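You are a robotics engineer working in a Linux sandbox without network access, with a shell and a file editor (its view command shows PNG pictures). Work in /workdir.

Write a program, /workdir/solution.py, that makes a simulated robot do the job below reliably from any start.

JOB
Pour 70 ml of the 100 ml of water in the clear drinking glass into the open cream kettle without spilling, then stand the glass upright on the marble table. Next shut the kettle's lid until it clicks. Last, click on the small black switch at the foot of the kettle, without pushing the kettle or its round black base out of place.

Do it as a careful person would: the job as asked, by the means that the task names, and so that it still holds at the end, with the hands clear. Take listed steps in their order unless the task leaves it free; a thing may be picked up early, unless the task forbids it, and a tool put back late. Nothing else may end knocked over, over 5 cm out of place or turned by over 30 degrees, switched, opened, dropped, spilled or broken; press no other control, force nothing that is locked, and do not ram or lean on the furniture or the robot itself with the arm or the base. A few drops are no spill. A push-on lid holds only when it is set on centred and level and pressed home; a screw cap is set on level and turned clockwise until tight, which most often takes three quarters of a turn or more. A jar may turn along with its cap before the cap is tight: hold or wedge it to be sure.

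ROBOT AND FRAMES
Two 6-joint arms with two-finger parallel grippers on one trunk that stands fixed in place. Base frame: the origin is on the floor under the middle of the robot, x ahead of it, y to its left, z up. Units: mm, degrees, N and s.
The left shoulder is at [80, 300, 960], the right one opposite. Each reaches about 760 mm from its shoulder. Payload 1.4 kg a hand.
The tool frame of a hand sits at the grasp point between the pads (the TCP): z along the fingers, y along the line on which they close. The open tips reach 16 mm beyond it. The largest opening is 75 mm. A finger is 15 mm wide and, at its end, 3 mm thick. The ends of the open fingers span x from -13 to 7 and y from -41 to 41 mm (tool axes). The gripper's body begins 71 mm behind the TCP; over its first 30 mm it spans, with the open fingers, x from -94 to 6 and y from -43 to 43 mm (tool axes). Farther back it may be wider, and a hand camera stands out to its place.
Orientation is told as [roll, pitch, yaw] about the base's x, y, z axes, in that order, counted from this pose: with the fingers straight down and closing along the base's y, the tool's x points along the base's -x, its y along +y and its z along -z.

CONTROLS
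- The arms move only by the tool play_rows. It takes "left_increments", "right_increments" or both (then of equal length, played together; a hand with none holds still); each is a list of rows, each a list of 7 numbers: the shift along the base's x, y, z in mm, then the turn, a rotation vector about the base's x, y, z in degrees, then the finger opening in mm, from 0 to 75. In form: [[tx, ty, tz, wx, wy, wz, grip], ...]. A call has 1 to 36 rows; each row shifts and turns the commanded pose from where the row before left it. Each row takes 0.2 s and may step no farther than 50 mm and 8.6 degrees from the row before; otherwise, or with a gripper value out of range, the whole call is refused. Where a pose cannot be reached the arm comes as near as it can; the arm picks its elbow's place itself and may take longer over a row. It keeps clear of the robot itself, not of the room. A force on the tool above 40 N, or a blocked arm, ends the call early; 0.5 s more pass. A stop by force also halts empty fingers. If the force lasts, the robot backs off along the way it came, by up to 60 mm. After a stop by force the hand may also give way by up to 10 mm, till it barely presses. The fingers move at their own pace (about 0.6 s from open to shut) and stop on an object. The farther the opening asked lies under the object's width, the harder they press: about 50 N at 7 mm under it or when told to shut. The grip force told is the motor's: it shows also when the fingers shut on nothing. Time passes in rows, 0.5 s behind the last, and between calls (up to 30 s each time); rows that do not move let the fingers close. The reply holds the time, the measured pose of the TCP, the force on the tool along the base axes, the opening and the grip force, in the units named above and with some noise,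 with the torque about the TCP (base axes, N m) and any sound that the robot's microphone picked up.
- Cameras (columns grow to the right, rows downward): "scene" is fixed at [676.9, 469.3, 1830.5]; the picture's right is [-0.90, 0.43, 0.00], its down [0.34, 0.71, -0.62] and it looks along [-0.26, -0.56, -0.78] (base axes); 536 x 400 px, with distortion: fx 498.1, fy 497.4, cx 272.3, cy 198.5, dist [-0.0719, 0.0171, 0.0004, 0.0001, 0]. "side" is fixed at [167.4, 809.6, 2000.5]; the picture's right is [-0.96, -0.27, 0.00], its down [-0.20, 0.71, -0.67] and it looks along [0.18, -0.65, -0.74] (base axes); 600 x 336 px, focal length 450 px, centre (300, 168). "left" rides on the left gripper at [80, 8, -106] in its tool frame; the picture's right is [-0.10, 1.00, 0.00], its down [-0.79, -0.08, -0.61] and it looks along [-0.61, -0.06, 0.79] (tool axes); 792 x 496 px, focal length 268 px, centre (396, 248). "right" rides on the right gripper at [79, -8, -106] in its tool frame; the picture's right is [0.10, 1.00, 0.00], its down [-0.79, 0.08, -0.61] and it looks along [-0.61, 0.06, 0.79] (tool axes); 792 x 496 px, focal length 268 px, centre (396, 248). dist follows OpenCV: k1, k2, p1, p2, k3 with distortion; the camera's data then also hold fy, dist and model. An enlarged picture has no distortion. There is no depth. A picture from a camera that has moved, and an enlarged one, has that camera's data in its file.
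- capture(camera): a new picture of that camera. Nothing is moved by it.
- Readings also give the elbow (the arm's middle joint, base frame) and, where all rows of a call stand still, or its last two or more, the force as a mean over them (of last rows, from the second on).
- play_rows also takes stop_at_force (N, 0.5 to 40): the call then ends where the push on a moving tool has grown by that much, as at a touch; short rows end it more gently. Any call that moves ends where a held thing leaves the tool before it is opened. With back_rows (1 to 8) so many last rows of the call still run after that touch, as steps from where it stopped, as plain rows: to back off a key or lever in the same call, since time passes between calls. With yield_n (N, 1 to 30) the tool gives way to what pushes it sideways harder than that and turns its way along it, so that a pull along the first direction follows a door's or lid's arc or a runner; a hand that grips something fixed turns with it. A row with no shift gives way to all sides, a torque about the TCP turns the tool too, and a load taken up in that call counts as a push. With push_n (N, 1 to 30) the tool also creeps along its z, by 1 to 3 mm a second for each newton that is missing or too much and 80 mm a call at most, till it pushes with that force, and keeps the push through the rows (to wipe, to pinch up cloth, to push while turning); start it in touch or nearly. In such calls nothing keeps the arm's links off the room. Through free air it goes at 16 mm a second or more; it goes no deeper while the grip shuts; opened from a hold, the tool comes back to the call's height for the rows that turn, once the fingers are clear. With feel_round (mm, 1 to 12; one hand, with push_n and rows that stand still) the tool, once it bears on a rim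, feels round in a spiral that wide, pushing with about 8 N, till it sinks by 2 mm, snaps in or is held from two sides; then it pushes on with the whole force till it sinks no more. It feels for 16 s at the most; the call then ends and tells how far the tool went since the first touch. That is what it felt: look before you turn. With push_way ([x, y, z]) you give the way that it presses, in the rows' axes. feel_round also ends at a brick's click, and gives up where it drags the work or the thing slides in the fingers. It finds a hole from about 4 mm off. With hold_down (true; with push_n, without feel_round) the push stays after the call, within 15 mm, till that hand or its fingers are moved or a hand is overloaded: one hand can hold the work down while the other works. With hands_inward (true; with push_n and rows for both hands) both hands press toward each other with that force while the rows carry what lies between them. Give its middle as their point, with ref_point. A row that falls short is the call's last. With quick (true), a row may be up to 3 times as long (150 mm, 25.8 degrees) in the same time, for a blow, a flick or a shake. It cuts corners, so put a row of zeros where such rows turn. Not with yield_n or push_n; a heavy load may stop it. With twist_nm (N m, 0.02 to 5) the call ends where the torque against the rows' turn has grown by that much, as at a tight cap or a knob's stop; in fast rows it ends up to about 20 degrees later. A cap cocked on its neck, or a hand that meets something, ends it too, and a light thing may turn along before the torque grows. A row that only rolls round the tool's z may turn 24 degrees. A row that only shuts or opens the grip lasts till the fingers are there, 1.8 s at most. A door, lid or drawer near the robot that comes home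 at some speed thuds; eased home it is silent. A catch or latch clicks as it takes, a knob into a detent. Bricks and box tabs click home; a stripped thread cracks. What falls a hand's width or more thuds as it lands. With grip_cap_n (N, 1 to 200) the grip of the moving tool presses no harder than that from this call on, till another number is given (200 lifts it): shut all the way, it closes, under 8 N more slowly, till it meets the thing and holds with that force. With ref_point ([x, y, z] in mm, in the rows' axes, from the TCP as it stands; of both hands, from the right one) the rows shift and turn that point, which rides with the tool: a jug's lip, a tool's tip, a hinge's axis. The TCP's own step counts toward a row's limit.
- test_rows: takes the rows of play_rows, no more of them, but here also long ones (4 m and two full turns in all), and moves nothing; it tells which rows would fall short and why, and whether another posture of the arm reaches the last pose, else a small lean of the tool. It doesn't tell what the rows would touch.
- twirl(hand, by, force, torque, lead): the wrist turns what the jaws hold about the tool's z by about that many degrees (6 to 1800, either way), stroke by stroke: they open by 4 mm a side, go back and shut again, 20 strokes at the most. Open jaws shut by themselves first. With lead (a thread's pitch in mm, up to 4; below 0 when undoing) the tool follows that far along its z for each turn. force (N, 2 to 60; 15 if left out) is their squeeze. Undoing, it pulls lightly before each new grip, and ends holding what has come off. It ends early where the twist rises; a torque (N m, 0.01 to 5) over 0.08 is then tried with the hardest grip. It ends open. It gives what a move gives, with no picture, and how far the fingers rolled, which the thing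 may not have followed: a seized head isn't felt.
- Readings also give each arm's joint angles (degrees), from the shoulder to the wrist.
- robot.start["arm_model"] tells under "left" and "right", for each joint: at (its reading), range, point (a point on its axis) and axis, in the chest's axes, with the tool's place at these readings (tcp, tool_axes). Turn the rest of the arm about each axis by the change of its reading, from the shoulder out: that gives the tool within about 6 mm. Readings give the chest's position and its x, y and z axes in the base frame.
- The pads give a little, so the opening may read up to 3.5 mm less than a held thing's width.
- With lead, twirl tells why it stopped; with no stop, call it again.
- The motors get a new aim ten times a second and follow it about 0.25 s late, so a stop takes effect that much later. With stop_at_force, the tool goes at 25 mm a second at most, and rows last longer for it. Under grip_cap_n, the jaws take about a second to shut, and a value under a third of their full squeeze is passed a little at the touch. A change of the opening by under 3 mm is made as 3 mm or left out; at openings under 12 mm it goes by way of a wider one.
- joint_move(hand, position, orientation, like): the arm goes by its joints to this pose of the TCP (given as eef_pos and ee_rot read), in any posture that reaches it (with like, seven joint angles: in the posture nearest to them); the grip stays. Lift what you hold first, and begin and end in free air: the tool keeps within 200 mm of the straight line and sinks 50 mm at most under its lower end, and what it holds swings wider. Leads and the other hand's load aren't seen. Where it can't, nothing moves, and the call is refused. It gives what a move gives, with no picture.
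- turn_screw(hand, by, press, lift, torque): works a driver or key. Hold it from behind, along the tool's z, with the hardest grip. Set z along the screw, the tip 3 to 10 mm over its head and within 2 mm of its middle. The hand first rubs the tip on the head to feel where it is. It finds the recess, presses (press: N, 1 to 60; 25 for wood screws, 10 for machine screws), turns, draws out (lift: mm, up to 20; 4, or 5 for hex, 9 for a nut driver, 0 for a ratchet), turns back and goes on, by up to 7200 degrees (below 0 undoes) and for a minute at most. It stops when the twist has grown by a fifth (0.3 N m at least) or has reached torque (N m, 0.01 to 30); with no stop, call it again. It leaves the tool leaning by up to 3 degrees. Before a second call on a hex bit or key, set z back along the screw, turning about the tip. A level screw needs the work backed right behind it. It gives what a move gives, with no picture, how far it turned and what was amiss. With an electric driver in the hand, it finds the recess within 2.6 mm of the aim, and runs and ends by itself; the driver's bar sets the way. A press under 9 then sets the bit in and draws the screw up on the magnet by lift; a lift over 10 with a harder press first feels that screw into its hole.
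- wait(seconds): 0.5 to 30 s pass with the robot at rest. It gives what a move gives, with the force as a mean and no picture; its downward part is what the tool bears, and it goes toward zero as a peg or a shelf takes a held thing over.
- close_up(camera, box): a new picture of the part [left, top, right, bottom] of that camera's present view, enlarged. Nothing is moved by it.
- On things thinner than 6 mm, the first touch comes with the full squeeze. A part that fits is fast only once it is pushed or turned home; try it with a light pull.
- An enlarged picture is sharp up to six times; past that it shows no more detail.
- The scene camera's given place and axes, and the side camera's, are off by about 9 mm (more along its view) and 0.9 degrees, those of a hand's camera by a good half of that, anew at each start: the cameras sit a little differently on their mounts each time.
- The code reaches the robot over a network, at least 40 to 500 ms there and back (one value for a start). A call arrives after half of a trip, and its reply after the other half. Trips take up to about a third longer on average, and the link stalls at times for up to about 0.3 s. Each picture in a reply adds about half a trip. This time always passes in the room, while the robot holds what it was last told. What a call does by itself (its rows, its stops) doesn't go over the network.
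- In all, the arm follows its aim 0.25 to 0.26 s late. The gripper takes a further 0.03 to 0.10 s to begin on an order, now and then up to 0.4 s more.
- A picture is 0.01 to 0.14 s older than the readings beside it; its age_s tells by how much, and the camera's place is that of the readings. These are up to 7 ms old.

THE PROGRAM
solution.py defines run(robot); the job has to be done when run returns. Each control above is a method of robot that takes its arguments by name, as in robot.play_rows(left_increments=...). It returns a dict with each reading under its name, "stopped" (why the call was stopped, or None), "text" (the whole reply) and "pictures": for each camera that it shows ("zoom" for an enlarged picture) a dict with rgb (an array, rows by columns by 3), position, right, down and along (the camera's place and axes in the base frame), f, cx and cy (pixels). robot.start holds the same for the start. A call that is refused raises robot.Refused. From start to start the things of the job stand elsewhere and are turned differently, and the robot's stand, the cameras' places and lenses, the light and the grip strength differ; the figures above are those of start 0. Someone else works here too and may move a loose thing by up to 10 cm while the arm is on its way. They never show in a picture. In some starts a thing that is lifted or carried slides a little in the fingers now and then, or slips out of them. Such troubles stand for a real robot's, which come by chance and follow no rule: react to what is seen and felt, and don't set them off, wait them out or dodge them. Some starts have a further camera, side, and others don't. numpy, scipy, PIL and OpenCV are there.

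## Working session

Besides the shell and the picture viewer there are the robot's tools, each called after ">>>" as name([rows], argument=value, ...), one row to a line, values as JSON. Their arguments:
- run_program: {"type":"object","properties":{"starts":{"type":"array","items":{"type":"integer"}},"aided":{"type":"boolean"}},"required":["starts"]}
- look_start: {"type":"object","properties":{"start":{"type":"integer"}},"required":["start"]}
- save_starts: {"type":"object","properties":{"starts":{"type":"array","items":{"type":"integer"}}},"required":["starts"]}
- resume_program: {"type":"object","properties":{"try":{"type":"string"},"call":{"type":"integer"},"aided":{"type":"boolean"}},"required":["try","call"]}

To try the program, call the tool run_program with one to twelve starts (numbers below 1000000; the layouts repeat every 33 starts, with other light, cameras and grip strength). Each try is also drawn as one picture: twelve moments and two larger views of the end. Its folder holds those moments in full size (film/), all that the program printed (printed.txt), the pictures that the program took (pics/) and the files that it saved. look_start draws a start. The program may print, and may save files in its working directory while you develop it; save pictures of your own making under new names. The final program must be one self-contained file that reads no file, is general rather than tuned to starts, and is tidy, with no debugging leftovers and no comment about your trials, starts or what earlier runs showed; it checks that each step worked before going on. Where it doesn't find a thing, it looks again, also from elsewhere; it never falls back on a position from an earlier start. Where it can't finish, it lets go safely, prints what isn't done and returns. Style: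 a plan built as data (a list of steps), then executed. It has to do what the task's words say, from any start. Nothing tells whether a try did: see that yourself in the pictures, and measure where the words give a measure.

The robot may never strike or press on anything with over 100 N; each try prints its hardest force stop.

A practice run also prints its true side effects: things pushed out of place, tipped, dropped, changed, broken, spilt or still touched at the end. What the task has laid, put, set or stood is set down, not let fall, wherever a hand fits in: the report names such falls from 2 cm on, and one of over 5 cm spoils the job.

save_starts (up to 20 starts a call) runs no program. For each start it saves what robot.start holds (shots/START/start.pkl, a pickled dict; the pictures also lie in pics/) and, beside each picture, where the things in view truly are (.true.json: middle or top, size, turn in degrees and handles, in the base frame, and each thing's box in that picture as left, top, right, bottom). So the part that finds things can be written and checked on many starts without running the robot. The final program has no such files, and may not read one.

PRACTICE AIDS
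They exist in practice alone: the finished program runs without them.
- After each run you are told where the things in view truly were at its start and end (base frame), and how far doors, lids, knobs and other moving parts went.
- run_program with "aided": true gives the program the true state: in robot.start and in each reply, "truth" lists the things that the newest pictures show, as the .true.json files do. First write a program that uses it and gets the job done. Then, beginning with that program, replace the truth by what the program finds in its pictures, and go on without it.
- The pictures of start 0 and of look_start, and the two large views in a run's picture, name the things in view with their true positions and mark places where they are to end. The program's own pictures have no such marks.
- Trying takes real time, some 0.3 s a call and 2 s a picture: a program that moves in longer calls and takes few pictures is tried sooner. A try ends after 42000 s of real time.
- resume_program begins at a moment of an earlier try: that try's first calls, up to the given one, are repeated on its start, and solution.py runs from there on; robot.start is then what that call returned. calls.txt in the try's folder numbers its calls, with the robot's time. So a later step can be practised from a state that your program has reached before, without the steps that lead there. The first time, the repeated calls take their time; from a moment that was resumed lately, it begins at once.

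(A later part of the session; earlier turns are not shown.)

```bash
cd /workdir/dev; cat p5_arm.py p6_plan.py
```

```text
# ---------------------------------------------------------------- the arms

OPEN, SHUT = 75, 0
SHOULDERS = {"left": np.array([60, 300, 960]), "right": np.array([60, -300, 960])}
UPPER_ARM, FOREARM = 264, 252.2
JOINT_SPRINGS = (80, 80, 80, 10, 10, 10)  # N m a radian, from the shoulder out


class Trouble(Exception):
    """A step has not come out as it should."""


def linkage(side, tool):
    """The joints' axes and places at a pose in the base frame, and the mm or degrees to spare."""
    wrist, fingers = tool([-43, 0, -167]), tool.axes[:, 2]
    out = heading(azimuth_of(wrist - SHOULDERS[side]))
    across = np.cross(UP, out)
    pitched = unit(fingers - across * (fingers @ across))
    upper, lower = SHOULDERS[side] + 20 * out, wrist - 74 * pitched
    span, way = np.linalg.norm(lower - upper), unit(lower - upper)
    along = (span ** 2 + UPPER_ARM ** 2 - FOREARM ** 2) / (2 * span)
    elbow = upper + along * way + np.sqrt(max(UPPER_ARM ** 2 - along ** 2, 0)) * np.cross(way, across)
    bend = np.degrees(np.arctan2(np.cross(lower - elbow, pitched) @ across, (lower - elbow) @ pitched)) - 14.2
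    joints = [(UP, SHOULDERS[side]), (across, upper), (across, elbow), (across, lower),
              (np.cross(pitched, across), wrist), (fingers, wrist)]
    return joints, min(UPPER_ARM + FOREARM - span, 88 - abs(bend), 88 - angle_between(fingers, pitched))


def sprung(side, tool, lift):
    """The command at which the soft joints hold this pose while the fingers push up with lift."""
    command = tool
    for (axis, place), spring in zip(linkage(side, tool)[0][::-1], JOINT_SPRINGS[::-1]):
        torque = np.cross(tool([0, 0, 10]) - place, lift * UP) @ axis / 1000
        command = command.turned(np.degrees(torque / spring) * axis, place)
    return command


class Arm:
    """An arm with its hand and camera. Its goals are poses of the tool in the site's frame.

    site tells where the site lies by this arm's readings. Each look corrects it, and so it
    takes up the error that the readings have in the present posture.
    """

    def __init__(self, robot, side):
        self.robot, self.side = robot, side
        self.reply = robot.start
        self.site = Pose()
        self.aim = self.command = self.reading()
        self.grip, self.lift, self.clicks = OPEN, 0.0, 0
        self.told_mount = self.reading().inverse() @ View(robot.start["pictures"][side]).camera
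        self.mount = None

    def reading(self):
        axes = Rotation.from_euler("xyz", self.reply[self.side + "_ee_rot"], degrees=True).as_matrix()
        return Pose(self.reply[self.side + "_eef_pos"], axes @ FINGERS_DOWN)

    @property
    def pose(self):
        return self.site.inverse() @ self.reading()

    @property
    def goal(self):
        return self.site.inverse() @ self.aim

    @property
    def opening(self):
        return self.reply[self.side + "_opening"]

    def spare(self, goal, lift=0):
        """How far a goal lies within the arm's reach and the joints' ranges."""
        return linkage(self.side, sprung(self.side, self.site @ goal, lift) if lift else self.site @ goal)[1]

    def send(self, commands, still=1):
        rows = []
        for command in commands:
            change = command - self.command
            count = int(max(np.linalg.norm(change[:3]) / 48, np.linalg.norm(change[3:]) / 8)) + 1
            rows += [[*(change / count).tolist(), self.grip]] * count
            self.command = command
        rows += [[0, 0, 0, 0, 0, 0, self.grip]] * still
        for first in range(0, len(rows), 36):
            self.reply = self.robot.play_rows(**{self.side + "_increments": rows[first:first + 36]})
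            self.clicks += any("heard" in line and "click" in line for line in self.reply["text"].splitlines())
            if self.reply["stopped"] or "out of reach" in self.reply["text"]:
                self.aim = self.reading()
                self.command = sprung(self.side, self.aim, self.lift)
                raise Trouble(f"the {self.side} arm stopped: {self.reply['stopped'] or 'out of reach'}")

    def follow(self, goals, lift=None, trimmed=True, still=1):
        """Pass through the goals, one a row, while the upward push changes evenly to lift."""
        trim = (self.command - sprung(self.side, self.aim, self.lift)) * trimmed
        lifts = np.linspace(self.lift, self.lift if lift is None else lift, len(goals) + 1)[1:]
        self.aim, self.lift = self.site @ goals[-1], lifts[-1]
        self.send([sprung(self.side, self.site @ goal, push) + trim for goal, push in zip(goals, lifts)], still)

    def move(self, *goals, stride=30):
        """Go through free air, and check that nothing has held the hand back."""
        self.follow(steps_through([self.goal, *goals], stride), trimmed=False)
        if np.linalg.norm((self.aim - self.reading())[:3]) > 35:
            raise Trouble(f"something holds the {self.side} hand back")

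    def settle(self, goal, within=2.5):
        """Work off what friction and sag leave between the reading and a nearby goal."""
        self.aim = self.site @ goal
        for _ in range(4):
            miss = self.aim - self.reading()
            if np.linalg.norm(miss * [1, 1, 1, 2, 2, 2]) < within:
                return
            self.send(steps_through([self.command, self.command + miss], 10))
        if np.linalg.norm((self.aim - self.reading())[:3]) > 12:
            raise Trouble(f"the {self.side} hand does not get to its place")

        self.grip = opening
        self.send([], still=4)

    def view(self, picture=None):
        """A picture of the hand's camera, a new one if none is given, in the site's frame."""
        view = View(picture or self.robot.capture(camera=self.side)["pictures"][self.side])
        view.put(self.site.inverse() @ view.camera @ self.told_mount.inverse() @ (self.mount or self.told_mount))
        return view

    def close_up(self, view, point, half):
        return self.view(self.robot.close_up(camera=self.side, box=view.box_round(point, half))["pictures"]["zoom"])

    def tool_in(self, view):
        return view.camera @ (self.mount or self.told_mount).inverse()
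# ---------------------------------------------------------------- choosing poses

GLASS_WEIGHT, WATER_WEIGHT = 1.2, 0.0098
RUN_IN = 60
DETOURS = [(0, 0, 0), (0, 0, 60), (-70, 0, 0), (-70, 0, 70), (0, 0, 150), (-120, 0, 150)]


@dataclass(frozen=True)
class Grasp:
    """How the fingers take the glass: their dip, the height on its axis and their opening."""
    dip: float
    height: float
    opening: float


FETCHING_GRASPS = [Grasp(25, 62, 70), Grasp(35, 55, 70)]


def pouring_grasp(arm):
    """Low on the glass. Near the shoulder the wrist needs a slight dip; far away that costs reach."""
    distance = np.linalg.norm(arm.site.place - SHOULDERS[arm.side])
    return Grasp(np.interp(distance, [640, 710], [8, 0]), 28, OPEN)


def gaps(points, poses, solids):
    """How far each of the points, carried through the poses, stays from the solids."""
    swept = np.vstack([pose(points) for pose in poses])
    return np.min([solid.gap(swept) for solid in solids], axis=0)


def crowding(room):
    """A cost that grows fast as anything comes near."""
    return np.exp(-room / 6).sum()


def backed(tool, distance=RUN_IN):
    return tool.shifted(-distance * tool.axes[:, 2])


def choose_grasp(arm, place, grasps, solids, least):
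    """The roomiest way to take a glass that stands at a place: its grasp and the tool's pose.

    None if no way within the arm's reach leaves the least room.
    """
    options = []
    for grasp, azimuth in product(grasps, range(-40, 61, 5)):
        tool = Pose(place + grasp.height * UP, pointing(azimuth, grasp.dip))
        if min(arm.spare(tool, 2.5), arm.spare(backed(tool))) > 2:
            room = gaps(hand_points(grasp.opening), [backed(tool, back) for back in (0, 20, 40, RUN_IN)], solids)
            if room.min() > least:
                options.append((crowding(room) * (1 + (azimuth / 100) ** 2), grasp, tool))
    return min(options, key=lambda option: option[0])[1:] if options else None


def choose_route(arm, goal, points, solids):
    """The poses of a short way to the goal that keeps these points of the hand off the solids."""
    def cost(route):
        steps = steps_through([arm.goal, *route], 25)
        short = sum(arm.spare(step, arm.lift) < 1 for step in steps)
        return len(steps) + 50 * short + crowding(gaps(points, steps, solids))

    return min(([arm.goal.shifted(leave), goal.shifted(arrive), goal] for leave, arrive in product(DETOURS, repeat=2)),
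               key=cost)


def squared(held):
    """The glass's pose in the tool, spun about its own axis until its x runs along the fingers."""
    forward = unit(np.cross(LEFT, held.axes[:, 2]))
    return Pose(held.place, np.array([forward, np.cross(held.axes[:, 2], forward), held.axes[:, 2]]).T)


class Pouring:
    """The tool's poses that tilt the held glass to the right, with its lip low over the mouth.

    The glass also tilts somewhat away from the hand, so that what runs down its side drips
    off the fingertips, over the mouth. Where the reach is short it eases off from that.
    """
    TILTS = (0, 15, 30, 45, 55, 65, 80)

    def __init__(self, arm, held, solids):
        self.held = held
        self.bearing = azimuth_of(arm.site.axes.T @ (arm.site.place - SHOULDERS[arm.side]))
        points = np.vstack([hand_points(54), held(GLASS_POINTS)])
        for ease in np.linspace(0, 1, 9):
            self.sideways = 70 + 20 * ease
            self.target = np.array([-6 - 20 * ease, -2 + 20 * ease, KETTLE_TOP])
            self.heights = [next((height for height in range(30, 150, 3)
                                  if gaps(points, [self.tool(tilt, height)], solids).min() > 14), 150)
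                            for tilt in self.TILTS]
            if min(arm.spare(self.tool(tilt), arm.lift) for tilt in self.TILTS) > 7:
                return
        raise Trouble("the kettle's mouth is out of reach")

    def tool(self, tilt, height=None):
        height = np.interp(tilt, self.TILTS, self.heights) if height is None else height
        axes = turn(tilt * np.cross(UP, heading(self.bearing - self.sideways))) @ turn(self.bearing * UP)
        lip = 28.5 * heading(-self.sideways) + GLASS_TOP * UP
        return Pose(self.target + height * UP - axes @ lip, axes) @ self.held.inverse()

    def between(self, first, last, step):
        return [self.tool(tilt) for tilt in np.linspace(first, last, int(abs(last - first) / step) + 2)[1:]]
```

```bash
cd /workdir/dev; cat p1_geom.py p2_shapes.py
```

```text
"""Pour a measured amount from a glass into a kettle, shut the lid and switch the kettle on.

The things are found by fitting the outlines of simple solids to the pictures. The fixed
camera gives their rough places. Before each touch a hand's own camera measures them again,
because the arm's readings are some millimetres and degrees off. Units: mm, degrees, N, ml.
"""
from collections import Counter
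from dataclasses import dataclass
from functools import cache
from itertools import combinations, product
from typing import Callable

import cv2
import numpy as np
from scipy.spatial import ConvexHull
from scipy.spatial.transform import Rotation

# ---------------------------------------------------------------- geometry

AHEAD, LEFT, UP = np.eye(3)
FINGERS_DOWN = np.diag([-1.0, 1.0, -1.0])


def turn(vector):
    """The rotation matrix of a rotation vector."""
    return Rotation.from_rotvec(np.radians(vector)).as_matrix()


def turn_vector(matrix):
    return np.degrees(Rotation.from_matrix(matrix).as_rotvec())


def unit(vector):
    return vector / np.linalg.norm(vector, axis=-1, keepdims=True)


def heading(azimuth):
    """The level direction that lies so many degrees to the left of x."""
    return np.array([np.cos(np.radians(azimuth)), np.sin(np.radians(azimuth)), 0.0])


def azimuth_of(vector):
    return np.degrees(np.arctan2(vector[1], vector[0]))


def angle_between(a, b):
    return np.degrees(np.arccos(np.clip(unit(a) @ unit(b), -1, 1)))


def pointing(azimuth, dip):
    """Tool axes for fingers that point along azimuth, dip degrees down, and close level."""
    return turn([0, 0, azimuth]) @ turn([0, dip - 90, 0]) @ FINGERS_DOWN


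class Pose:
    """A place and a set of axes. Called on points, it maps them out of its frame."""

    def __init__(self, place=(0, 0, 0), axes=np.eye(3)):
        self.place = np.array(place, float)
        self.axes = np.array(axes, float)

    def __call__(self, points):
        return np.asarray(points, float) @ self.axes.T + self.place

    def __matmul__(self, inner):
        return Pose(self(inner.place), self.axes @ inner.axes)

    def inverse(self):
        return Pose(-self.axes.T @ self.place, self.axes.T)

    def shifted(self, shift):
        return Pose(self.place + shift, self.axes)

    def turned(self, vector, about):
        spin = turn(vector)
        return Pose(about + spin @ (self.place - about), spin @ self.axes)

    def __sub__(self, other):
        """The shift and the turn that lead here from the other pose."""
        return np.r_[self.place - other.place, turn_vector(self.axes @ other.axes.T)]

    def __add__(self, change):
        return Pose(self.place + change[:3], turn(change[3:]) @ self.axes)


def steps_through(poses, stride):
    """Poses along the straight ways between these, stride mm or a fifth as many degrees apart."""
    steps = []
    for start, end in zip(poses, poses[1:]):
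        change = end - start
        count = int(np.ceil(max(np.linalg.norm(change[:3]), 5 * np.linalg.norm(change[3:])) / stride - 1e-6))
        steps += [start + change * (index + 1) / count for index in range(count)]
    return steps or poses[-1:]


def grid(directions, reaches, steps):
    """Shifts on a grid: along each direction, so far either way in such steps."""
    marks = [np.arange(-reach, reach + step / 2, step) for reach, step in zip(reaches, steps)]
    return np.array(list(product(*marks))) @ np.asarray(directions)


# ---------------------------------------------------------------- the shapes of things

class Solid:
    """A convex piece of a thing. Its look tells what to expect at its outline."""

    def __init__(self, look, *corners):
        hull = ConvexHull(np.vstack(corners))
        self.look = look
        self.corners = hull.points[hull.vertices]
        self.faces = np.unique(hull.equations.round(4), axis=0)

    def at(self, pose):
        return Solid(self.look, pose(self.corners))

    def gap(self, points):
        """How far the points lie outside at the least; negative inside."""
        return (points @ self.faces[:, :3].T + self.faces[:, 3]).max(axis=1)

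    def first_hit(self, origin, rays):
        """Where along each ray the solid begins; infinite for a miss."""
        slope = rays @ self.faces[:, :3].T
        where = -(self.faces[:, :3] @ origin + self.faces[:, 3]) / np.where(slope == 0, 1e-12, slope)
        enter = np.where(slope < 0, where, 0).max(axis=1)
        leave = np.where(slope >= 0, where, np.inf).min(axis=1)
        return np.where(enter < leave, enter, np.inf)


def ring(z, radius, first=0, last=360, count=49):
    return np.array([radius * heading(a) + z * UP for a in np.linspace(first, last, count)])


def block(xs, ys, zs):
    return np.array([[x, y, z] for x in xs for y in ys for z in zs], float)


def rounded(xs, ys, zs, radius, edge):
    """A block with upright edges rounded by radius, and upper and lower edges by edge."""
    points = []
    for x, y, first in ((xs[1] - radius, ys[1] - radius, 0), (xs[0] + radius, ys[1] - radius, 90),
                        (xs[0] + radius, ys[0] + radius, 180), (xs[1] - radius, ys[0] + radius, 270)):
        for lean in np.radians([0, 30, 60, 90]):
            for z in (zs[0] + edge * (1 - np.sin(lean)), zs[1] - edge * (1 - np.sin(lean))):
                points.append(ring(z, radius - edge * (1 - np.cos(lean)), first, first + 90, 5) + [x, y, 0])
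    return np.vstack(points)


def rod(start, end, radius):
    """The corners of a round rod that lies in a plane of constant x or constant z."""
    along = unit(np.subtract(end, start, dtype=float))
    first = unit(np.cross(along, [1, 0, 0] if abs(along[0]) < 0.3 else UP))
    circle = ring(0, radius, count=17)[:, :2] @ np.array([first, np.cross(along, first)])
    return np.vstack([circle + start - 2 * along, circle + end + 2 * along])


def tube(look, radius, *points):
    return [Solid(look, rod(a, b, radius)) for a, b in zip(points, points[1:])]


# The site's frame stands on the table under the kettle's axis, with y toward the spout.
KETTLE_TOP = 212
LID_OPEN = 82
SWITCH_ON = 14


def lid_frame(angle):
    """On the lid's hinge: y runs across the lid, z out of its top."""
    return Pose([0, -62, 215], turn([angle, 0, 0]))


def switch_frame(angle):
    """On the switch's pivot: x runs out along the paddle."""
    return Pose(axes=turn([0, 0, 209.7])) @ Pose([73, 0, 38], turn([0, angle, 0]))


def lid_solids(angle):
    disc = np.vstack([ring(-4.5, 52), ring(-2.5, 58.8), ring(0.5, 58.8), ring(6, 36)])
    knob = np.vstack([ring(16, 10, count=13), ring(21, 11, count=13), ring(24, 6, count=13)])
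    return [Solid("dark", np.minimum(disc, [99, 42, 99]) + [0, 61.5, 0]).at(lid_frame(angle)),
            Solid("dark", knob + [0, 75.4, 0]).at(lid_frame(angle))]


def switch_solids(angle):
    return [Solid("dark", block([25.3, 53], [-12.3, 12.3], [-2.7, 1.4])).at(switch_frame(angle)),
            Solid("dark", block([0, 30], [-5, 5], [-2, 2])).at(switch_frame(angle))]


# The base, the dark foot, the body, the gauge, the mouth, the spout and the handle.
KETTLE_BODY = [
    Solid("dark", ring(0, 89.5), ring(23.5, 89.5)),
    Solid("dark", ring(16, 79.4), ring(32, 79.4)),
    Solid("cream", ring(32, 79.4), ring(120, 70.5), ring(207.6, 58.6)),
    Solid("dark", ring(50, 78.4, 158.7, 176.5, 5), ring(120, 71.3, 157.8, 177.4, 5), ring(160, 65.9, 157, 178.2, 5)),
    Solid("dark", ring(211, 55.8), ring(211.3, 55.8)),
    Solid("vague", ring(170, 63, 80, 100, 3), ring(213, 60, 60, 120, 3), block([-8, 8], [78], [215])),
    *tube("dark", 10.4, [0, -62, 192.5], [0, -107.7, 192.5], [0, -125.6, 174.6], [0, -125.6, 75.2],
          [0, -107.7, 57.3], [0, -76, 57.3]),
]


def kettle_solids(lid, switch=0):
    return KETTLE_BODY + lid_solids(lid) + switch_solids(switch)


def hand_solids(opening):
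    """The fingers, the gripper's body and its motor in the tool's frame."""
    finger = np.vstack([block([-9, 7], [-1, 3], [16]), block([9.5], [-1, 23], [-50, -69]),
                        [[-88, 0, -57], [-88, 20, -69]]]) + [0, opening / 2, 0]
    return [Solid("vague", finger), Solid("vague", finger * [1, -1, 1]),
            Solid("vague", block([-94, 10], [-46, 46], [-101, -62])),
            Solid("vague", np.vstack([ring(-100, 32, count=13), ring(-190, 32, count=13)]) + [-44, 0, 0])]


# Edges of the left hand's open fingers as its camera sees them; the right hand is its mirror image.
FINGER_EDGES = [
    [[-36.5, 37.5, -27.3], [-8.1, 37.5, 15.8], [6.9, 36, 11.8], [7.9, 59.1, -50.9], [7.9, 59.1, -68],
     [-26.5, 59.1, -68]],
    [[7.5, 2, -63.4], [7.5, 22, -63.4]],
    [[-21.5, -61, -61.8], [9.9, -61, -61.7], [6.9, -36, 11.8], [-8.1, -37.5, 15.8], [-41.5, -37.5, -34.9]],
]


@cache
def hand_points(opening):
    """Points all over a hand and its camera, to measure the room round them."""
    *flat, motor = (solid.corners for solid in hand_solids(opening))
    camera = [[83 + x, y, -112 + z] for y in (-20, 0, 20) for x, z in ((18, 0), (-18, 0), (0, 18), (0, -18), (-45, 5))]
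    between = [a + share * (b - a) for corners in flat for a, b in combinations(corners, 2)
               for share in (0.25, 0.5, 0.75)]
    return np.vstack([*flat, between, motor, motor * [1, 1, 0] + [0, 0, -145], camera])


# The sandwich press, in a frame on the table under its middle, with the handle toward -x.
PRESS = [
    Solid("red", rounded([-124, 123], [-150, 150], [8, 43], 19, 15)),
    Solid("red", rounded([-123, 123], [-150, 150], [72, 118], 21, 21)),
    Solid("black", block([-115, 120], [-140, 140], [45, 75])),
    Solid("vague", block([-138, -120], [-122, -102], [14, 42])),
    *tube("dark", 11, [-125, -106, 84], [-160, -106, 84], [-177, -90, 84], [-177, 90, 84],
          [-160, 106, 84], [-125, 106, 84]),
]

# The table's top, in a frame on its front edge.
SLAB = Solid("marble", block([0, 790], [-700, 900], [-36, 0]))

# The glass, in a frame under the middle of its foot.
GLASS_TOP = 90
GLASS_FLOOR = 7.2
GLASS = Solid("glass", ring(0, 24.1), ring(GLASS_TOP, 29.4))
GLASS_POINTS = np.vstack([ring(z, 24.5 + z / 17, count=17) for z in (0, 30, 60, GLASS_TOP)])


def bore(height):
    """The glass's inner radius."""
    return np.interp(height, [GLASS_FLOOR, GLASS_TOP], [22.4, 27.7])


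def volume_up_to(level):
    low, high = bore(GLASS_FLOOR), bore(level)
    return np.pi * (level - GLASS_FLOOR) * (low ** 2 + low * high + high ** 2) / 3000


def volume_kept(tilt):
    """What stays in the glass when it is tilted so far."""
    heights = np.linspace(GLASS_FLOOR, GLASS_TOP, 200)
    shore = bore(GLASS_TOP) - (GLASS_TOP - heights) / np.tan(np.radians(tilt))
    arc = np.arccos(np.clip(shore / bore(heights), -1, 1))
    areas = bore(heights) ** 2 * (arc - np.sin(2 * arc) / 2)
    return areas.mean() * (GLASS_TOP - GLASS_FLOOR) / 1000


def tilt_keeping(volume):
    tilts = np.arange(89, 5, -0.5)
    return float(np.interp(volume, [volume_kept(tilt) for tilt in tilts], tilts))
```

```bash
cd /workdir/dev; cat p3_vision.py p4_find.py; cat harness.py
```

```text
# ---------------------------------------------------------------- outlines in pictures

# What changes on crossing an outline outward: the weights of log red, green and blue,
# then the weight of a change of any kind.
CONTRASTS = {
    "dark": [1.2, 1.2, 1.2, 0],
    "red": [-5, 3, 2, 0],
    "cream": [0, 0, 0, 4],
    "marble": [4, 0, -4, 0],
    "glass": [14, -12, 0, 1.5],
}


class View:
    """A picture with its camera. Pixel (0, 0) is the middle of the first pixel."""

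    def __init__(self, picture):
        self.place = np.array(picture["position"], float)
        self.axes = unit(np.array([picture["right"], picture["down"], picture["along"]], float))
        self.focal = np.array([picture["f"], picture.get("fy", picture["f"])])
        self.centre = np.array([picture["cx"], picture["cy"]]) - 0.5
        self.warp = np.array(picture.get("dist", [0, 0]), float)[:2]
        self.light = np.log(picture["rgb"].astype(np.float32) + 16)
        self.size = np.array(self.light.shape[1::-1])
        self.open = np.ones(self.light.shape[:2], np.float32)
        self.slopes = {}

    @property
    def camera(self):
        return Pose(self.place, self.axes.T)

    def put(self, camera):
        self.place, self.axes = camera.place, camera.axes.T

    def across(self, point):
        """Two directions across the ray to a point, then the ray's own."""
        ray = unit(point - self.place)
        side = unit(np.cross(self.axes[1], ray))
        return np.array([side, np.cross(ray, side), ray])

    def box_round(self, point, half):
        """The part of the picture that shows so many millimetres round a point."""
        middle = (self.size - 1) / 2
        reach = middle * min(half * self.focal[0] / max(self.depth(point), half) / middle[1], 1)
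        centre = np.clip(self.project(point), reach, 2 * middle - reach)
        return [int(edge) for edge in (*(centre - reach), *(centre + reach))]

    def depth(self, points):
        return (points - self.place) @ self.axes[2]

    def project(self, points):
        local = (np.asarray(points, float) - self.place) @ self.axes.T
        flat = local[..., :2] / np.maximum(local[..., 2:], 1.0)
        spread = np.minimum((flat ** 2).sum(-1, keepdims=True), 1.5)
        return self.centre + self.focal * flat * (1 + self.warp[0] * spread + self.warp[1] * spread ** 2)

    def shows(self, pixels, border=2):
        return ((pixels > border) & (pixels < self.size - 1 - border)).all(-1)

    def cover(self, solids, pose):
        """Disregard what these solids hide."""
        for solid in solids:
            pixels = np.clip(self.project(pose(solid.corners)), -2e4, 2e4).astype(np.int32)
            cv2.fillConvexPoly(self.open, cv2.convexHull(pixels), 0)
            cv2.polylines(self.open, [cv2.convexHull(pixels)], True, 0, 5)
        self.slopes = {}

    def change(self, pixels, normals, blur):
        """The step in log colour across each pixel along its normal."""
        if blur not in self.slopes:
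            soft = cv2.GaussianBlur(self.light, (0, 0), blur)
            scale = 2.5 * np.hypot(blur, 0.7) * self.open[..., None]
            self.slopes[blur] = [np.gradient(soft, axis=axis) * scale for axis in (1, 0)]
        places = pixels.astype(np.float32)
        across, down = (cv2.remap(slope, places, None, cv2.INTER_LINEAR) for slope in self.slopes[blur])
        return across * normals[..., :1] + down * normals[..., 1:]


@dataclass
class Outline:
    """Points on expected edges, their outward normals in the picture and their contrasts."""
    points: np.ndarray
    normals: np.ndarray
    contrasts: np.ndarray

    def __len__(self):
        return len(self.points)

    def __getitem__(self, chosen):
        return Outline(self.points[chosen], self.normals[chosen], self.contrasts[chosen])

    @staticmethod
    def joined(parts):
        parts = [Outline(np.zeros((0, 3)), np.zeros((0, 2)), np.zeros((0, 4))), *parts]
        return Outline(*(np.vstack([getattr(part, name) for part in parts])
                         for name in ("points", "normals", "contrasts")))

    def response(self, view, pixels, blur):
        """How well the picture shows each edge at the given pixels (trials by points by 2)."""
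        change = view.change(pixels, self.normals, blur)
        tone = change.mean(-1, keepdims=True)
        any_kind = np.sqrt(tone[..., 0] ** 2 + 4 * ((change - tone) ** 2).sum(-1))
        return (change * self.contrasts[:, :3]).sum(-1) + any_kind * self.contrasts[:, 3]


def trace(view, line, contrast, spacing):
    """The outline along a line of points that runs clockwise round the inside in the picture."""
    pixels = view.project(line)
    runs = np.diff(pixels, axis=0)
    length = np.r_[0, np.cumsum(np.linalg.norm(runs, axis=1) + 1e-9)]
    marks = np.arange(spacing / 2, length[-1], max(spacing, length[-1] / 2000))
    piece = np.searchsorted(length, marks) - 1
    share = (marks - length[piece]) / (length[piece + 1] - length[piece])
    depth = view.depth(line)
    share = share * depth[piece] / (share * depth[piece] + (1 - share) * depth[piece + 1])
    points = line[piece] + share[:, None] * (line[piece + 1] - line[piece])
    normals = unit(runs[piece][:, ::-1] * [1, -1])
    found = Outline(points, normals, np.tile(contrast, (len(points), 1)).astype(float))
    pixels = view.project(points)
    inside = view.shows(pixels)
    column, row = pixels[inside].round().astype(int).T
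    return found[inside][view.open[row, column] > 0]


def silhouette(view, corners, contrast, spacing):
    corners = corners[view.depth(corners) > 15]
    if len(corners) < 3:
        return Outline.joined([])
    order = cv2.convexHull(view.project(corners).astype(np.float32), returnPoints=False).ravel()
    return trace(view, corners[np.r_[order, order[0]]], contrast, spacing)


def solids_outline(solids, behind=(), spacing=4):
    """The function that tells which edges these solids show in a view at a pose.

    The solids given as behind only hide edges or rob them of their contrast.
    """
    shown = [index for index, solid in enumerate(solids) if solid.look in CONTRASTS]
    solids = [*solids, *behind]
    looks = np.array([solid.look for solid in solids] + ["nothing"])

    def outline(view, pose):
        parts = [silhouette(view, pose(solids[i].corners), CONTRASTS[looks[i]], spacing) for i in shown]
        owner = np.repeat(shown, [len(part) for part in parts])
        edges = Outline.joined(parts)
        aside = edges.normals @ view.axes[:2] * (view.depth(edges.points) / view.focal[0])[:, None]
        rays = (np.vstack([edges.points - 0.5 * aside, edges.points + aside]) - view.place) @ pose.axes
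        hits = [solid.first_hit(pose.inverse()(view.place), rays) for solid in solids]
        inner, outer = np.argmin(hits + [np.full(len(rays), 1e9)], axis=0).reshape(2, -1)
        edges.contrasts[(looks[owner] == "cream") & (looks[outer] == "dark")] = -np.array(CONTRASTS["dark"])
        return edges[(inner == owner) & (looks[outer] != looks[owner]) & (looks[outer] != "vague")]

    return outline


@dataclass
class Match:
    pose: Pose
    score: float
    count: int


def grade(view, outline, pose, blur=1.0):
    """The share of the outline that the picture bears out at this pose."""
    edges = outline(view, pose)
    if len(edges) < 8:
        return Match(pose, 0.0, len(edges))
    pixels = view.project(edges.points) + blur * np.array([-1, 0, 1])[:, None, None] * edges.normals
    response = edges.response(view, pixels, blur).max(axis=0)
    return Match(pose, float(np.clip(response, 0, 1).mean()), len(edges))


def sweep(view, outline, poses, shifts, blur, keep, apart=15):
    """Try each pose at each shift. Returns the best few that lie apart."""
    trials = []
    for pose in poses:
        edges = outline(view, pose)
        if len(edges) >= 8:
            pixels = view.project(edges.points + shifts[:, None])
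            scores = np.tanh(edges.response(view, pixels, blur)).sum(axis=1) / (len(edges) + 20)
            trials += [(scores[i], pose.shifted(shifts[i])) for i in np.argsort(-scores)[:60]]
    best = []
    for _, pose in sorted(trials, key=lambda trial: -trial[0]):
        if len(best) < keep and all(np.linalg.norm(pose.place - other.place) > apart for other in best):
            best.append(pose)
    return best


def refine(view, outline, pose, prior, about, spread, reaches=(10, 10, 6, 6, 4, 4, 2.5, 2.5, 2.5)):
    """Pull the outline onto the picture's edges, searching within fewer and fewer pixels.

    The pose may leave the prior by spread: three shifts, then three turns about a point.
    """
    stiffness = np.diag(1 / np.r_[spread[:3], np.radians(spread[3:])] ** 2)
    for reach in reaches:
        edges = outline(view, pose)
        if len(edges) < 8:
            break
        blur = max(0.8, reach / 5)
        offsets = np.linspace(-reach, reach, 21)[:, None]
        pixels = view.project(edges.points)
        response = np.maximum(edges.response(view, pixels + offsets[..., None] * edges.normals, blur), 0)
        peak = response.max(axis=0)
        odds = (response / (peak + 1e-6)) ** 3 * np.exp(-1.5 * (offsets / reach) ** 2) + 1e-6
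        odds /= odds.sum(axis=0)
        miss = (odds * offsets).sum(axis=0)
        trust = np.tanh(peak) ** 2 / ((odds * (offsets - miss) ** 2).sum(axis=0) + blur ** 2)
        pull = np.stack([((view.project(edges.points + 0.1 * way) - pixels) * edges.normals).sum(1) / 0.1
                         for way in np.eye(3)], axis=1)
        moved = pose @ prior.inverse()
        pivot = moved(about)
        slopes = np.hstack([pull, np.cross(edges.points - pivot, pull)])
        strayed = np.r_[pivot - about, np.radians(turn_vector(moved.axes))]
        step = np.zeros(6)
        for _ in range(3):
            weighted = slopes.T * (0.5 * trust / (1 + ((miss - slopes @ step) / (0.4 * reach)) ** 2))
            step = np.linalg.solve(weighted @ slopes + stiffness, weighted @ miss - stiffness @ strayed)
        pose = pose.turned(np.degrees(step[3:]), pivot).shifted(step[:3])
    return grade(view, outline, pose)


def best_of(matches):
    return max(matches, key=lambda match: match.score * min(match.count / 60, 1), default=Match(Pose(), 0.0, 0))


# ---------------------------------------------------------------- finding the things

TABLE_HEIGHT = 860
ON_TABLE = [60, 60, 2.5, 0.7, 0.7, 5]


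def fit_fingers(view, side, tool):
    """Where the view shows the open fingers, which the readings put at tool."""
    lines = [np.array(line, float) for line in FINGER_EDGES]
    if side == "right":
        lines = [line[::-1] * [1, -1, 1] for line in lines]

    def outline(view, pose):
        return Outline.joined([trace(view, pose(line), CONTRASTS["dark"], 4) for line in lines])

    guesses = sweep(view, outline, [tool], grid(view.axes, (14, 14, 27), (2, 2, 3)), 3, 3, apart=8)
    return best_of([refine(view, outline, guess, tool, view.place, [6, 6, 8, 0.4, 0.4, 0.4]) for guess in guesses])


def search_kettle(view, lid):
    """Search the whole table within the arms' reach, in a view in the base frame."""
    outline = solids_outline(kettle_solids(lid), spacing=5)
    middles = np.array([620, 0, TABLE_HEIGHT]) + grid([AHEAD, LEFT], (110, 220), (220, 220))
    poses = [Pose(middle, turn([0, 0, yaw])) for middle in middles for yaw in (-30, 0, 30)]
    guesses = sweep(view, outline, poses, grid([AHEAD, LEFT], (112, 112), (7, 7)), 2.5, 4, apart=25)
    return best_of([refine(view, outline, guess, guess, guess.place, [30, 30, 12, 1, 1, 20]) for guess in guesses])


def square_to_room(view):
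    """The small turn that lays the site's axes along the room's straight edges, and its doubt."""
    down, across = np.gradient(cv2.GaussianBlur(view.light.mean(-1), (0, 0), 1.3))
    xx, xy, yy = (cv2.GaussianBlur(term, (0, 0), 3) for term in (across ** 2, across * down, down ** 2))
    straight = (np.hypot(xx - yy, 2 * xy) > 0.93 * (xx + yy)) & (np.hypot(across, down) > 0.012)
    row, column = np.nonzero(straight & (cv2.erode(view.open, np.ones((15, 15)), borderValue=0) > 0))
    slant = np.arctan2(2 * xy, xx - yy)[row, column] / 2
    rays = unit(np.c_[(np.c_[column, row] - view.centre) / view.focal, np.ones(len(row))]) @ view.axes
    planes = unit(np.cross(rays, np.c_[-np.sin(slant), np.cos(slant), 0 * slant] @ view.axes))
    spin = np.zeros(3)
    for width in np.radians([4, 4, 3, 3, 2, 2, 1.5, 1, 1, 0.7, 0.7, 0.7]):
        axes = turn(spin).T
        miss = (axes @ planes.T).ravel()
        weights = np.exp(-0.5 * (miss / width) ** 2) * (abs(axes @ rays.T).ravel() < 0.92)
        slopes = np.vstack([np.cross(axis, planes) for axis in axes])
        firmness = slopes.T * weights @ slopes + 15 * np.eye(3)
        spin -= np.linalg.solve(firmness, slopes.T * weights @ np.degrees(miss) + 15 * spin)
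    return spin, 10 * np.sqrt(np.diag(np.linalg.inv(firmness)))


def fit_site(view, outline, reach):
    """How far the site lies from where this view expects it."""
    spin, doubt = square_to_room(view)
    prior = Pose().turned(spin, view.place)
    shifts = grid(view.across(100 * UP), (reach, reach, reach), (3, 3, reach))
    guesses = [prior, *sweep(view, outline, [prior], shifts, 3, 3, apart=10)]
    spread = [*[6 + reach / 3] * 3, *(doubt * [1, 1, 3])]
    return best_of([refine(view, outline, guess, prior, view.place, spread) for guess in guesses])


def find_table_edge(view):
    """The frame on the table's front edge, which runs along the site's y."""
    def outline(view, pose):
        near = Solid("marble", np.clip(SLAB.corners, -400, 400))
        edges = silhouette(view, pose(near.corners), CONTRASTS["marble"], 4)
        return edges[abs(pose.inverse()(edges.points)[:, 0]) < 0.5]

    poses = [Pose(x * AHEAD) for x in range(-380, -100, 40)]
    guesses = sweep(view, outline, poses, grid([AHEAD], [20], [2]), 1.5, 3)
    return best_of([refine(view, outline, guess, guess, guess.place, [10, 0.1, 0.1, 0.1, 0.1, 2], (6, 4, 3, 3))
                    for guess in guesses])


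def find_press(view, kettle):
    outline = solids_outline(PRESS)
    poses = [Pose(middle) for middle in np.array([50, 380, 0]) + grid([AHEAD, LEFT], (80, 80), (80, 80))]
    view.cover(kettle, Pose())
    guesses = sweep(view, outline, poses, grid([AHEAD, LEFT], (40, 40), (5, 5)), 3, 2, apart=25)
    return best_of([refine(view, outline, guess, guess, guess.place, [30, 30, 3, 1, 1, 8]) for guess in guesses])


def glass_outline(view, pose):
    """The glass's silhouette, the lower edge of its water and the near side of its rim."""
    eye = pose.inverse()(view.place)
    facing = azimuth_of(eye) + (0 if eye[2] > GLASS_FLOOR else 180)
    way = 1 if eye[2] > GLASS_FLOOR else -1
    arcs = [ring(7.4, 21.4, facing + 70 * way, facing - 70 * way, 29)]
    if eye[2] > GLASS_TOP + 10:
        arcs.append(ring(GLASS_TOP, 27.7, facing - 70, facing + 70, 29))
    spacing = np.clip(2 * view.focal[0] / np.linalg.norm(eye), 2, 5)
    return Outline.joined([silhouette(view, pose(GLASS.corners), CONTRASTS["glass"], spacing),
                           *(trace(view, pose(arc), CONTRASTS["glass"], spacing) for arc in arcs)])


def guess_glass(view, around, reach, free):
    """The likeliest free places of a glass that stands within reach of a point, best first."""
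    poses = [Pose(around + shift) for shift in grid([AHEAD, LEFT], [reach * 2 / 3] * 2, [reach * 2 / 3] * 2)]
    guesses = sweep(view, glass_outline, poses, grid([AHEAD, LEFT], [reach / 3] * 2, (4, 2)), 1.5, 14, apart=20)
    matches = [refine(view, glass_outline, guess, guess, guess.place, ON_TABLE, (5, 4, 3, 2.5))
               for guess in guesses if free(guess.place)]
    return [match.pose for match in sorted(matches, key=lambda match: -match.score * min(match.count / 60, 1))]


def fit_glass(view, prior, spread, reach, about=45):
    """Fit the glass near its prior pose, from several distances."""
    middle = prior(about * UP)
    scale = view.focal[0] / view.depth(middle)
    shifts = grid(view.across(middle), (reach, reach, 1.5 * reach), (1, 1, reach / 4))
    guesses = sweep(view, glass_outline, [prior], shifts, round(max(1.5, 0.7 * scale), 1), 4, apart=5)
    reaches = np.maximum(np.round(scale * np.array([2.5, 2.5, 1.5, 1.5, 1, 1])), 2.5)
    return best_of([refine(view, glass_outline, guess, prior, middle, spread, reaches) for guess in guesses])


def measure_water(view, glass):
    """The volume in a standing glass, from the dark ellipse of its surface; None if there is none."""
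    levels = np.arange(GLASS_FLOOR + 4, GLASS_TOP - 6, 0.2)
    scores = []
    for level in levels:
        edge = trace(view, glass(ring(level, bore(level) - 0.9)[::-1]), CONTRASTS["dark"], 5)
        response = edge.response(view, view.project(edge.points)[None], 1.5) if len(edge) > 20 else np.zeros(1)
        scores.append(np.tanh(2.5 * response).mean())
    return float(volume_up_to(levels[np.argmax(scores)])) if max(scores) > 0.25 else None


def measure_angle(view, part_at, angles):
    """The angle at which a hinged part of the kettle fits a close-up best; None if it fits at none."""
    body = solids_outline(KETTLE_BODY, part_at(angles[0]))
    kettle = refine(view, body, Pose(), Pose(), view.place, [2, 2, 2, 0.05, 0.05, 0.05], (8, 6, 4, 3)).pose
    scores = []
    for angle in angles:
        edges = solids_outline(part_at(angle), KETTLE_BODY)(view, kettle)
        response = edges.response(view, view.project(edges.points)[None], 2.5) if len(edges) > 20 else np.zeros(1)
        scores.append(np.tanh(response).mean())
    return float(angles[np.argmax(scores)]) if max(scores) > 0.25 else None




# ======== dev harness
import builtins as _b, pickle as _pk, time as _t, traceback as _tb
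np.set_printoptions(precision=1, suppress=True, linewidth=200)
_LOG = ['log.txt']
def _log(*a):
    with open(_LOG[0], 'a') as f: _b.print(*a, file=f)
def print(*a): _b.print(*a); _log('PRINT', *a)
def _ps(p): return '%s %s' % (p.place, turn_vector(p.axes))
class _Rec:
    def __init__(s, r): s.r = r; s.start = r.start; s.Refused = r.Refused; s.calls = []; s.T = {}; s.note(r.start); s.keep('start', {}, r.start)
    def note(s, r):
        for t in r.get('truth', []) or []: s.T[t['name']] = t
    def keep(s, n, kw, r):
        s.calls.append((n, kw, {k: ({c: {a: b for a, b in p.items() if a != 'rgb'} for c, p in v.items()} if k == 'pictures' else v) for k, v in r.items()}))
    def __getattr__(s, n):
        def f(**kw):
            r = getattr(s.r, n)(**kw); s.keep(n, kw, r); s.note(r)
            if n in ('capture', 'close_up'):
                T = {t['name']: t for t in r.get('truth', []) or []}; k = s.T.get('kettle base'); x = ''
                if k and 'table glass' in T: g = T['table glass']; x += ' TRUE glass %s tilt %s' % (np.array(g['centre']) - [*k['centre'][:2], 860], g['tilt'])
                if 'kettle lid' in T and _J and _J[0].pours and kw['camera'] == 'right': x += ' lid %s sw %s' % (T['kettle lid'].get('now'), T.get('kettle switch', {}).get('now'))
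                _log('  #%d %s %s%s' % (len(s.calls) - 1, n, kw['camera'], x))
            return r
        return f
def _wrap(name, show):
    f = globals()[name]
    def g(*a, **k):
        t = _t.process_time(); r = f(*a, **k); _log('     ', name, show(r, *a), '(%.1fs)' % (_t.process_time() - t)); return r
    globals()[name] = g
_m = lambda r, *a: '%.2f n%d %s' % (r.score, r.count, _ps(r.pose))
for _n in ('fit_fingers', 'search_kettle', 'find_table_edge', 'find_press'): _wrap(_n, _m)
_wrap('fit_site', lambda r, v, *a: '%.2f n%d cam moves %s turn %s' % (r.score, r.count, r.pose.inverse()(v.place) - v.place, turn_vector(r.pose.axes)))
_wrap('square_to_room', lambda r, *a: '%s +-%s' % r)
_wrap('fit_glass', lambda r, v, prior, *a: '%.2f n%d centre %s lean %.1f moved %s' % (r.score, r.count, r.pose(45 * UP), angle_between(r.pose.axes[:, 2], UP), r.pose - prior))
_wrap('guess_glass', lambda r, v, *a: [(g.place.round().tolist(), round(grade(v, glass_outline, g).score, 2)) for g in r[:3]])
for _n in ('measure_water', 'measure_angle', 'true_tilt'): _wrap(_n, lambda r, *a: r)
_wrap('squared', lambda r, *a: 'held %s %s' % (r.place, r.axes[:, 2] * 57.3))
_wrap('choose_route', lambda r, arm, goal, pts, sol: 'leave %s arrive %s to %s room %.0f' % (r[0].place - arm.goal.place, r[1].place - goal.place, goal.place, gaps(pts, steps_through([arm.goal, *r], 10), sol).min()))
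_wrap('aim_glass', lambda r, job, *a: 'sideways %.0f heights %s spare %s' % (r.sideways, r.heights, [round(job.left.spare(r.tool(t), job.left.lift)) for t in r.TILTS]))
_send = Arm.send
def _send2(s, commands, still=1):
    try: _send(s, commands, still)
    finally:
        r = s.reply; ex = [l[:160] for l in r['text'].split('\n') if not l.startswith(('left_', 'right_', 'chest', 'clock', 'left joints', 'right joints'))]
        _log('  #%d t%.1f %s n%d at %s miss %s lift %.1f open %.1f F %s %s %s' % (len(s.robot.calls) - 1, r['clock'], s.side[0], len(commands), s.pose.place, s.reading() - s.aim, s.lift, s.opening, np.array(r.get(s.side + '_mean force') or r[s.side + '_wrist_force']), r['stopped'] or '', ex or ''))
Arm.send = _send2
_attempt = attempt; _J = []
def attempt(name, action, job):
    _J[:] = [job]; _log('==', name); return _attempt(name, action, job)
_run = run
def run(robot):
    r = _Rec(robot)
    try: _run(r)
    except Exception: _log(_tb.format_exc()); _b.print(_tb.format_exc()[-700:])
    finally:
        if _LOG[0] == 'log.txt': _pk.dump(r.calls, open('calls.pkl', 'wb'))
```

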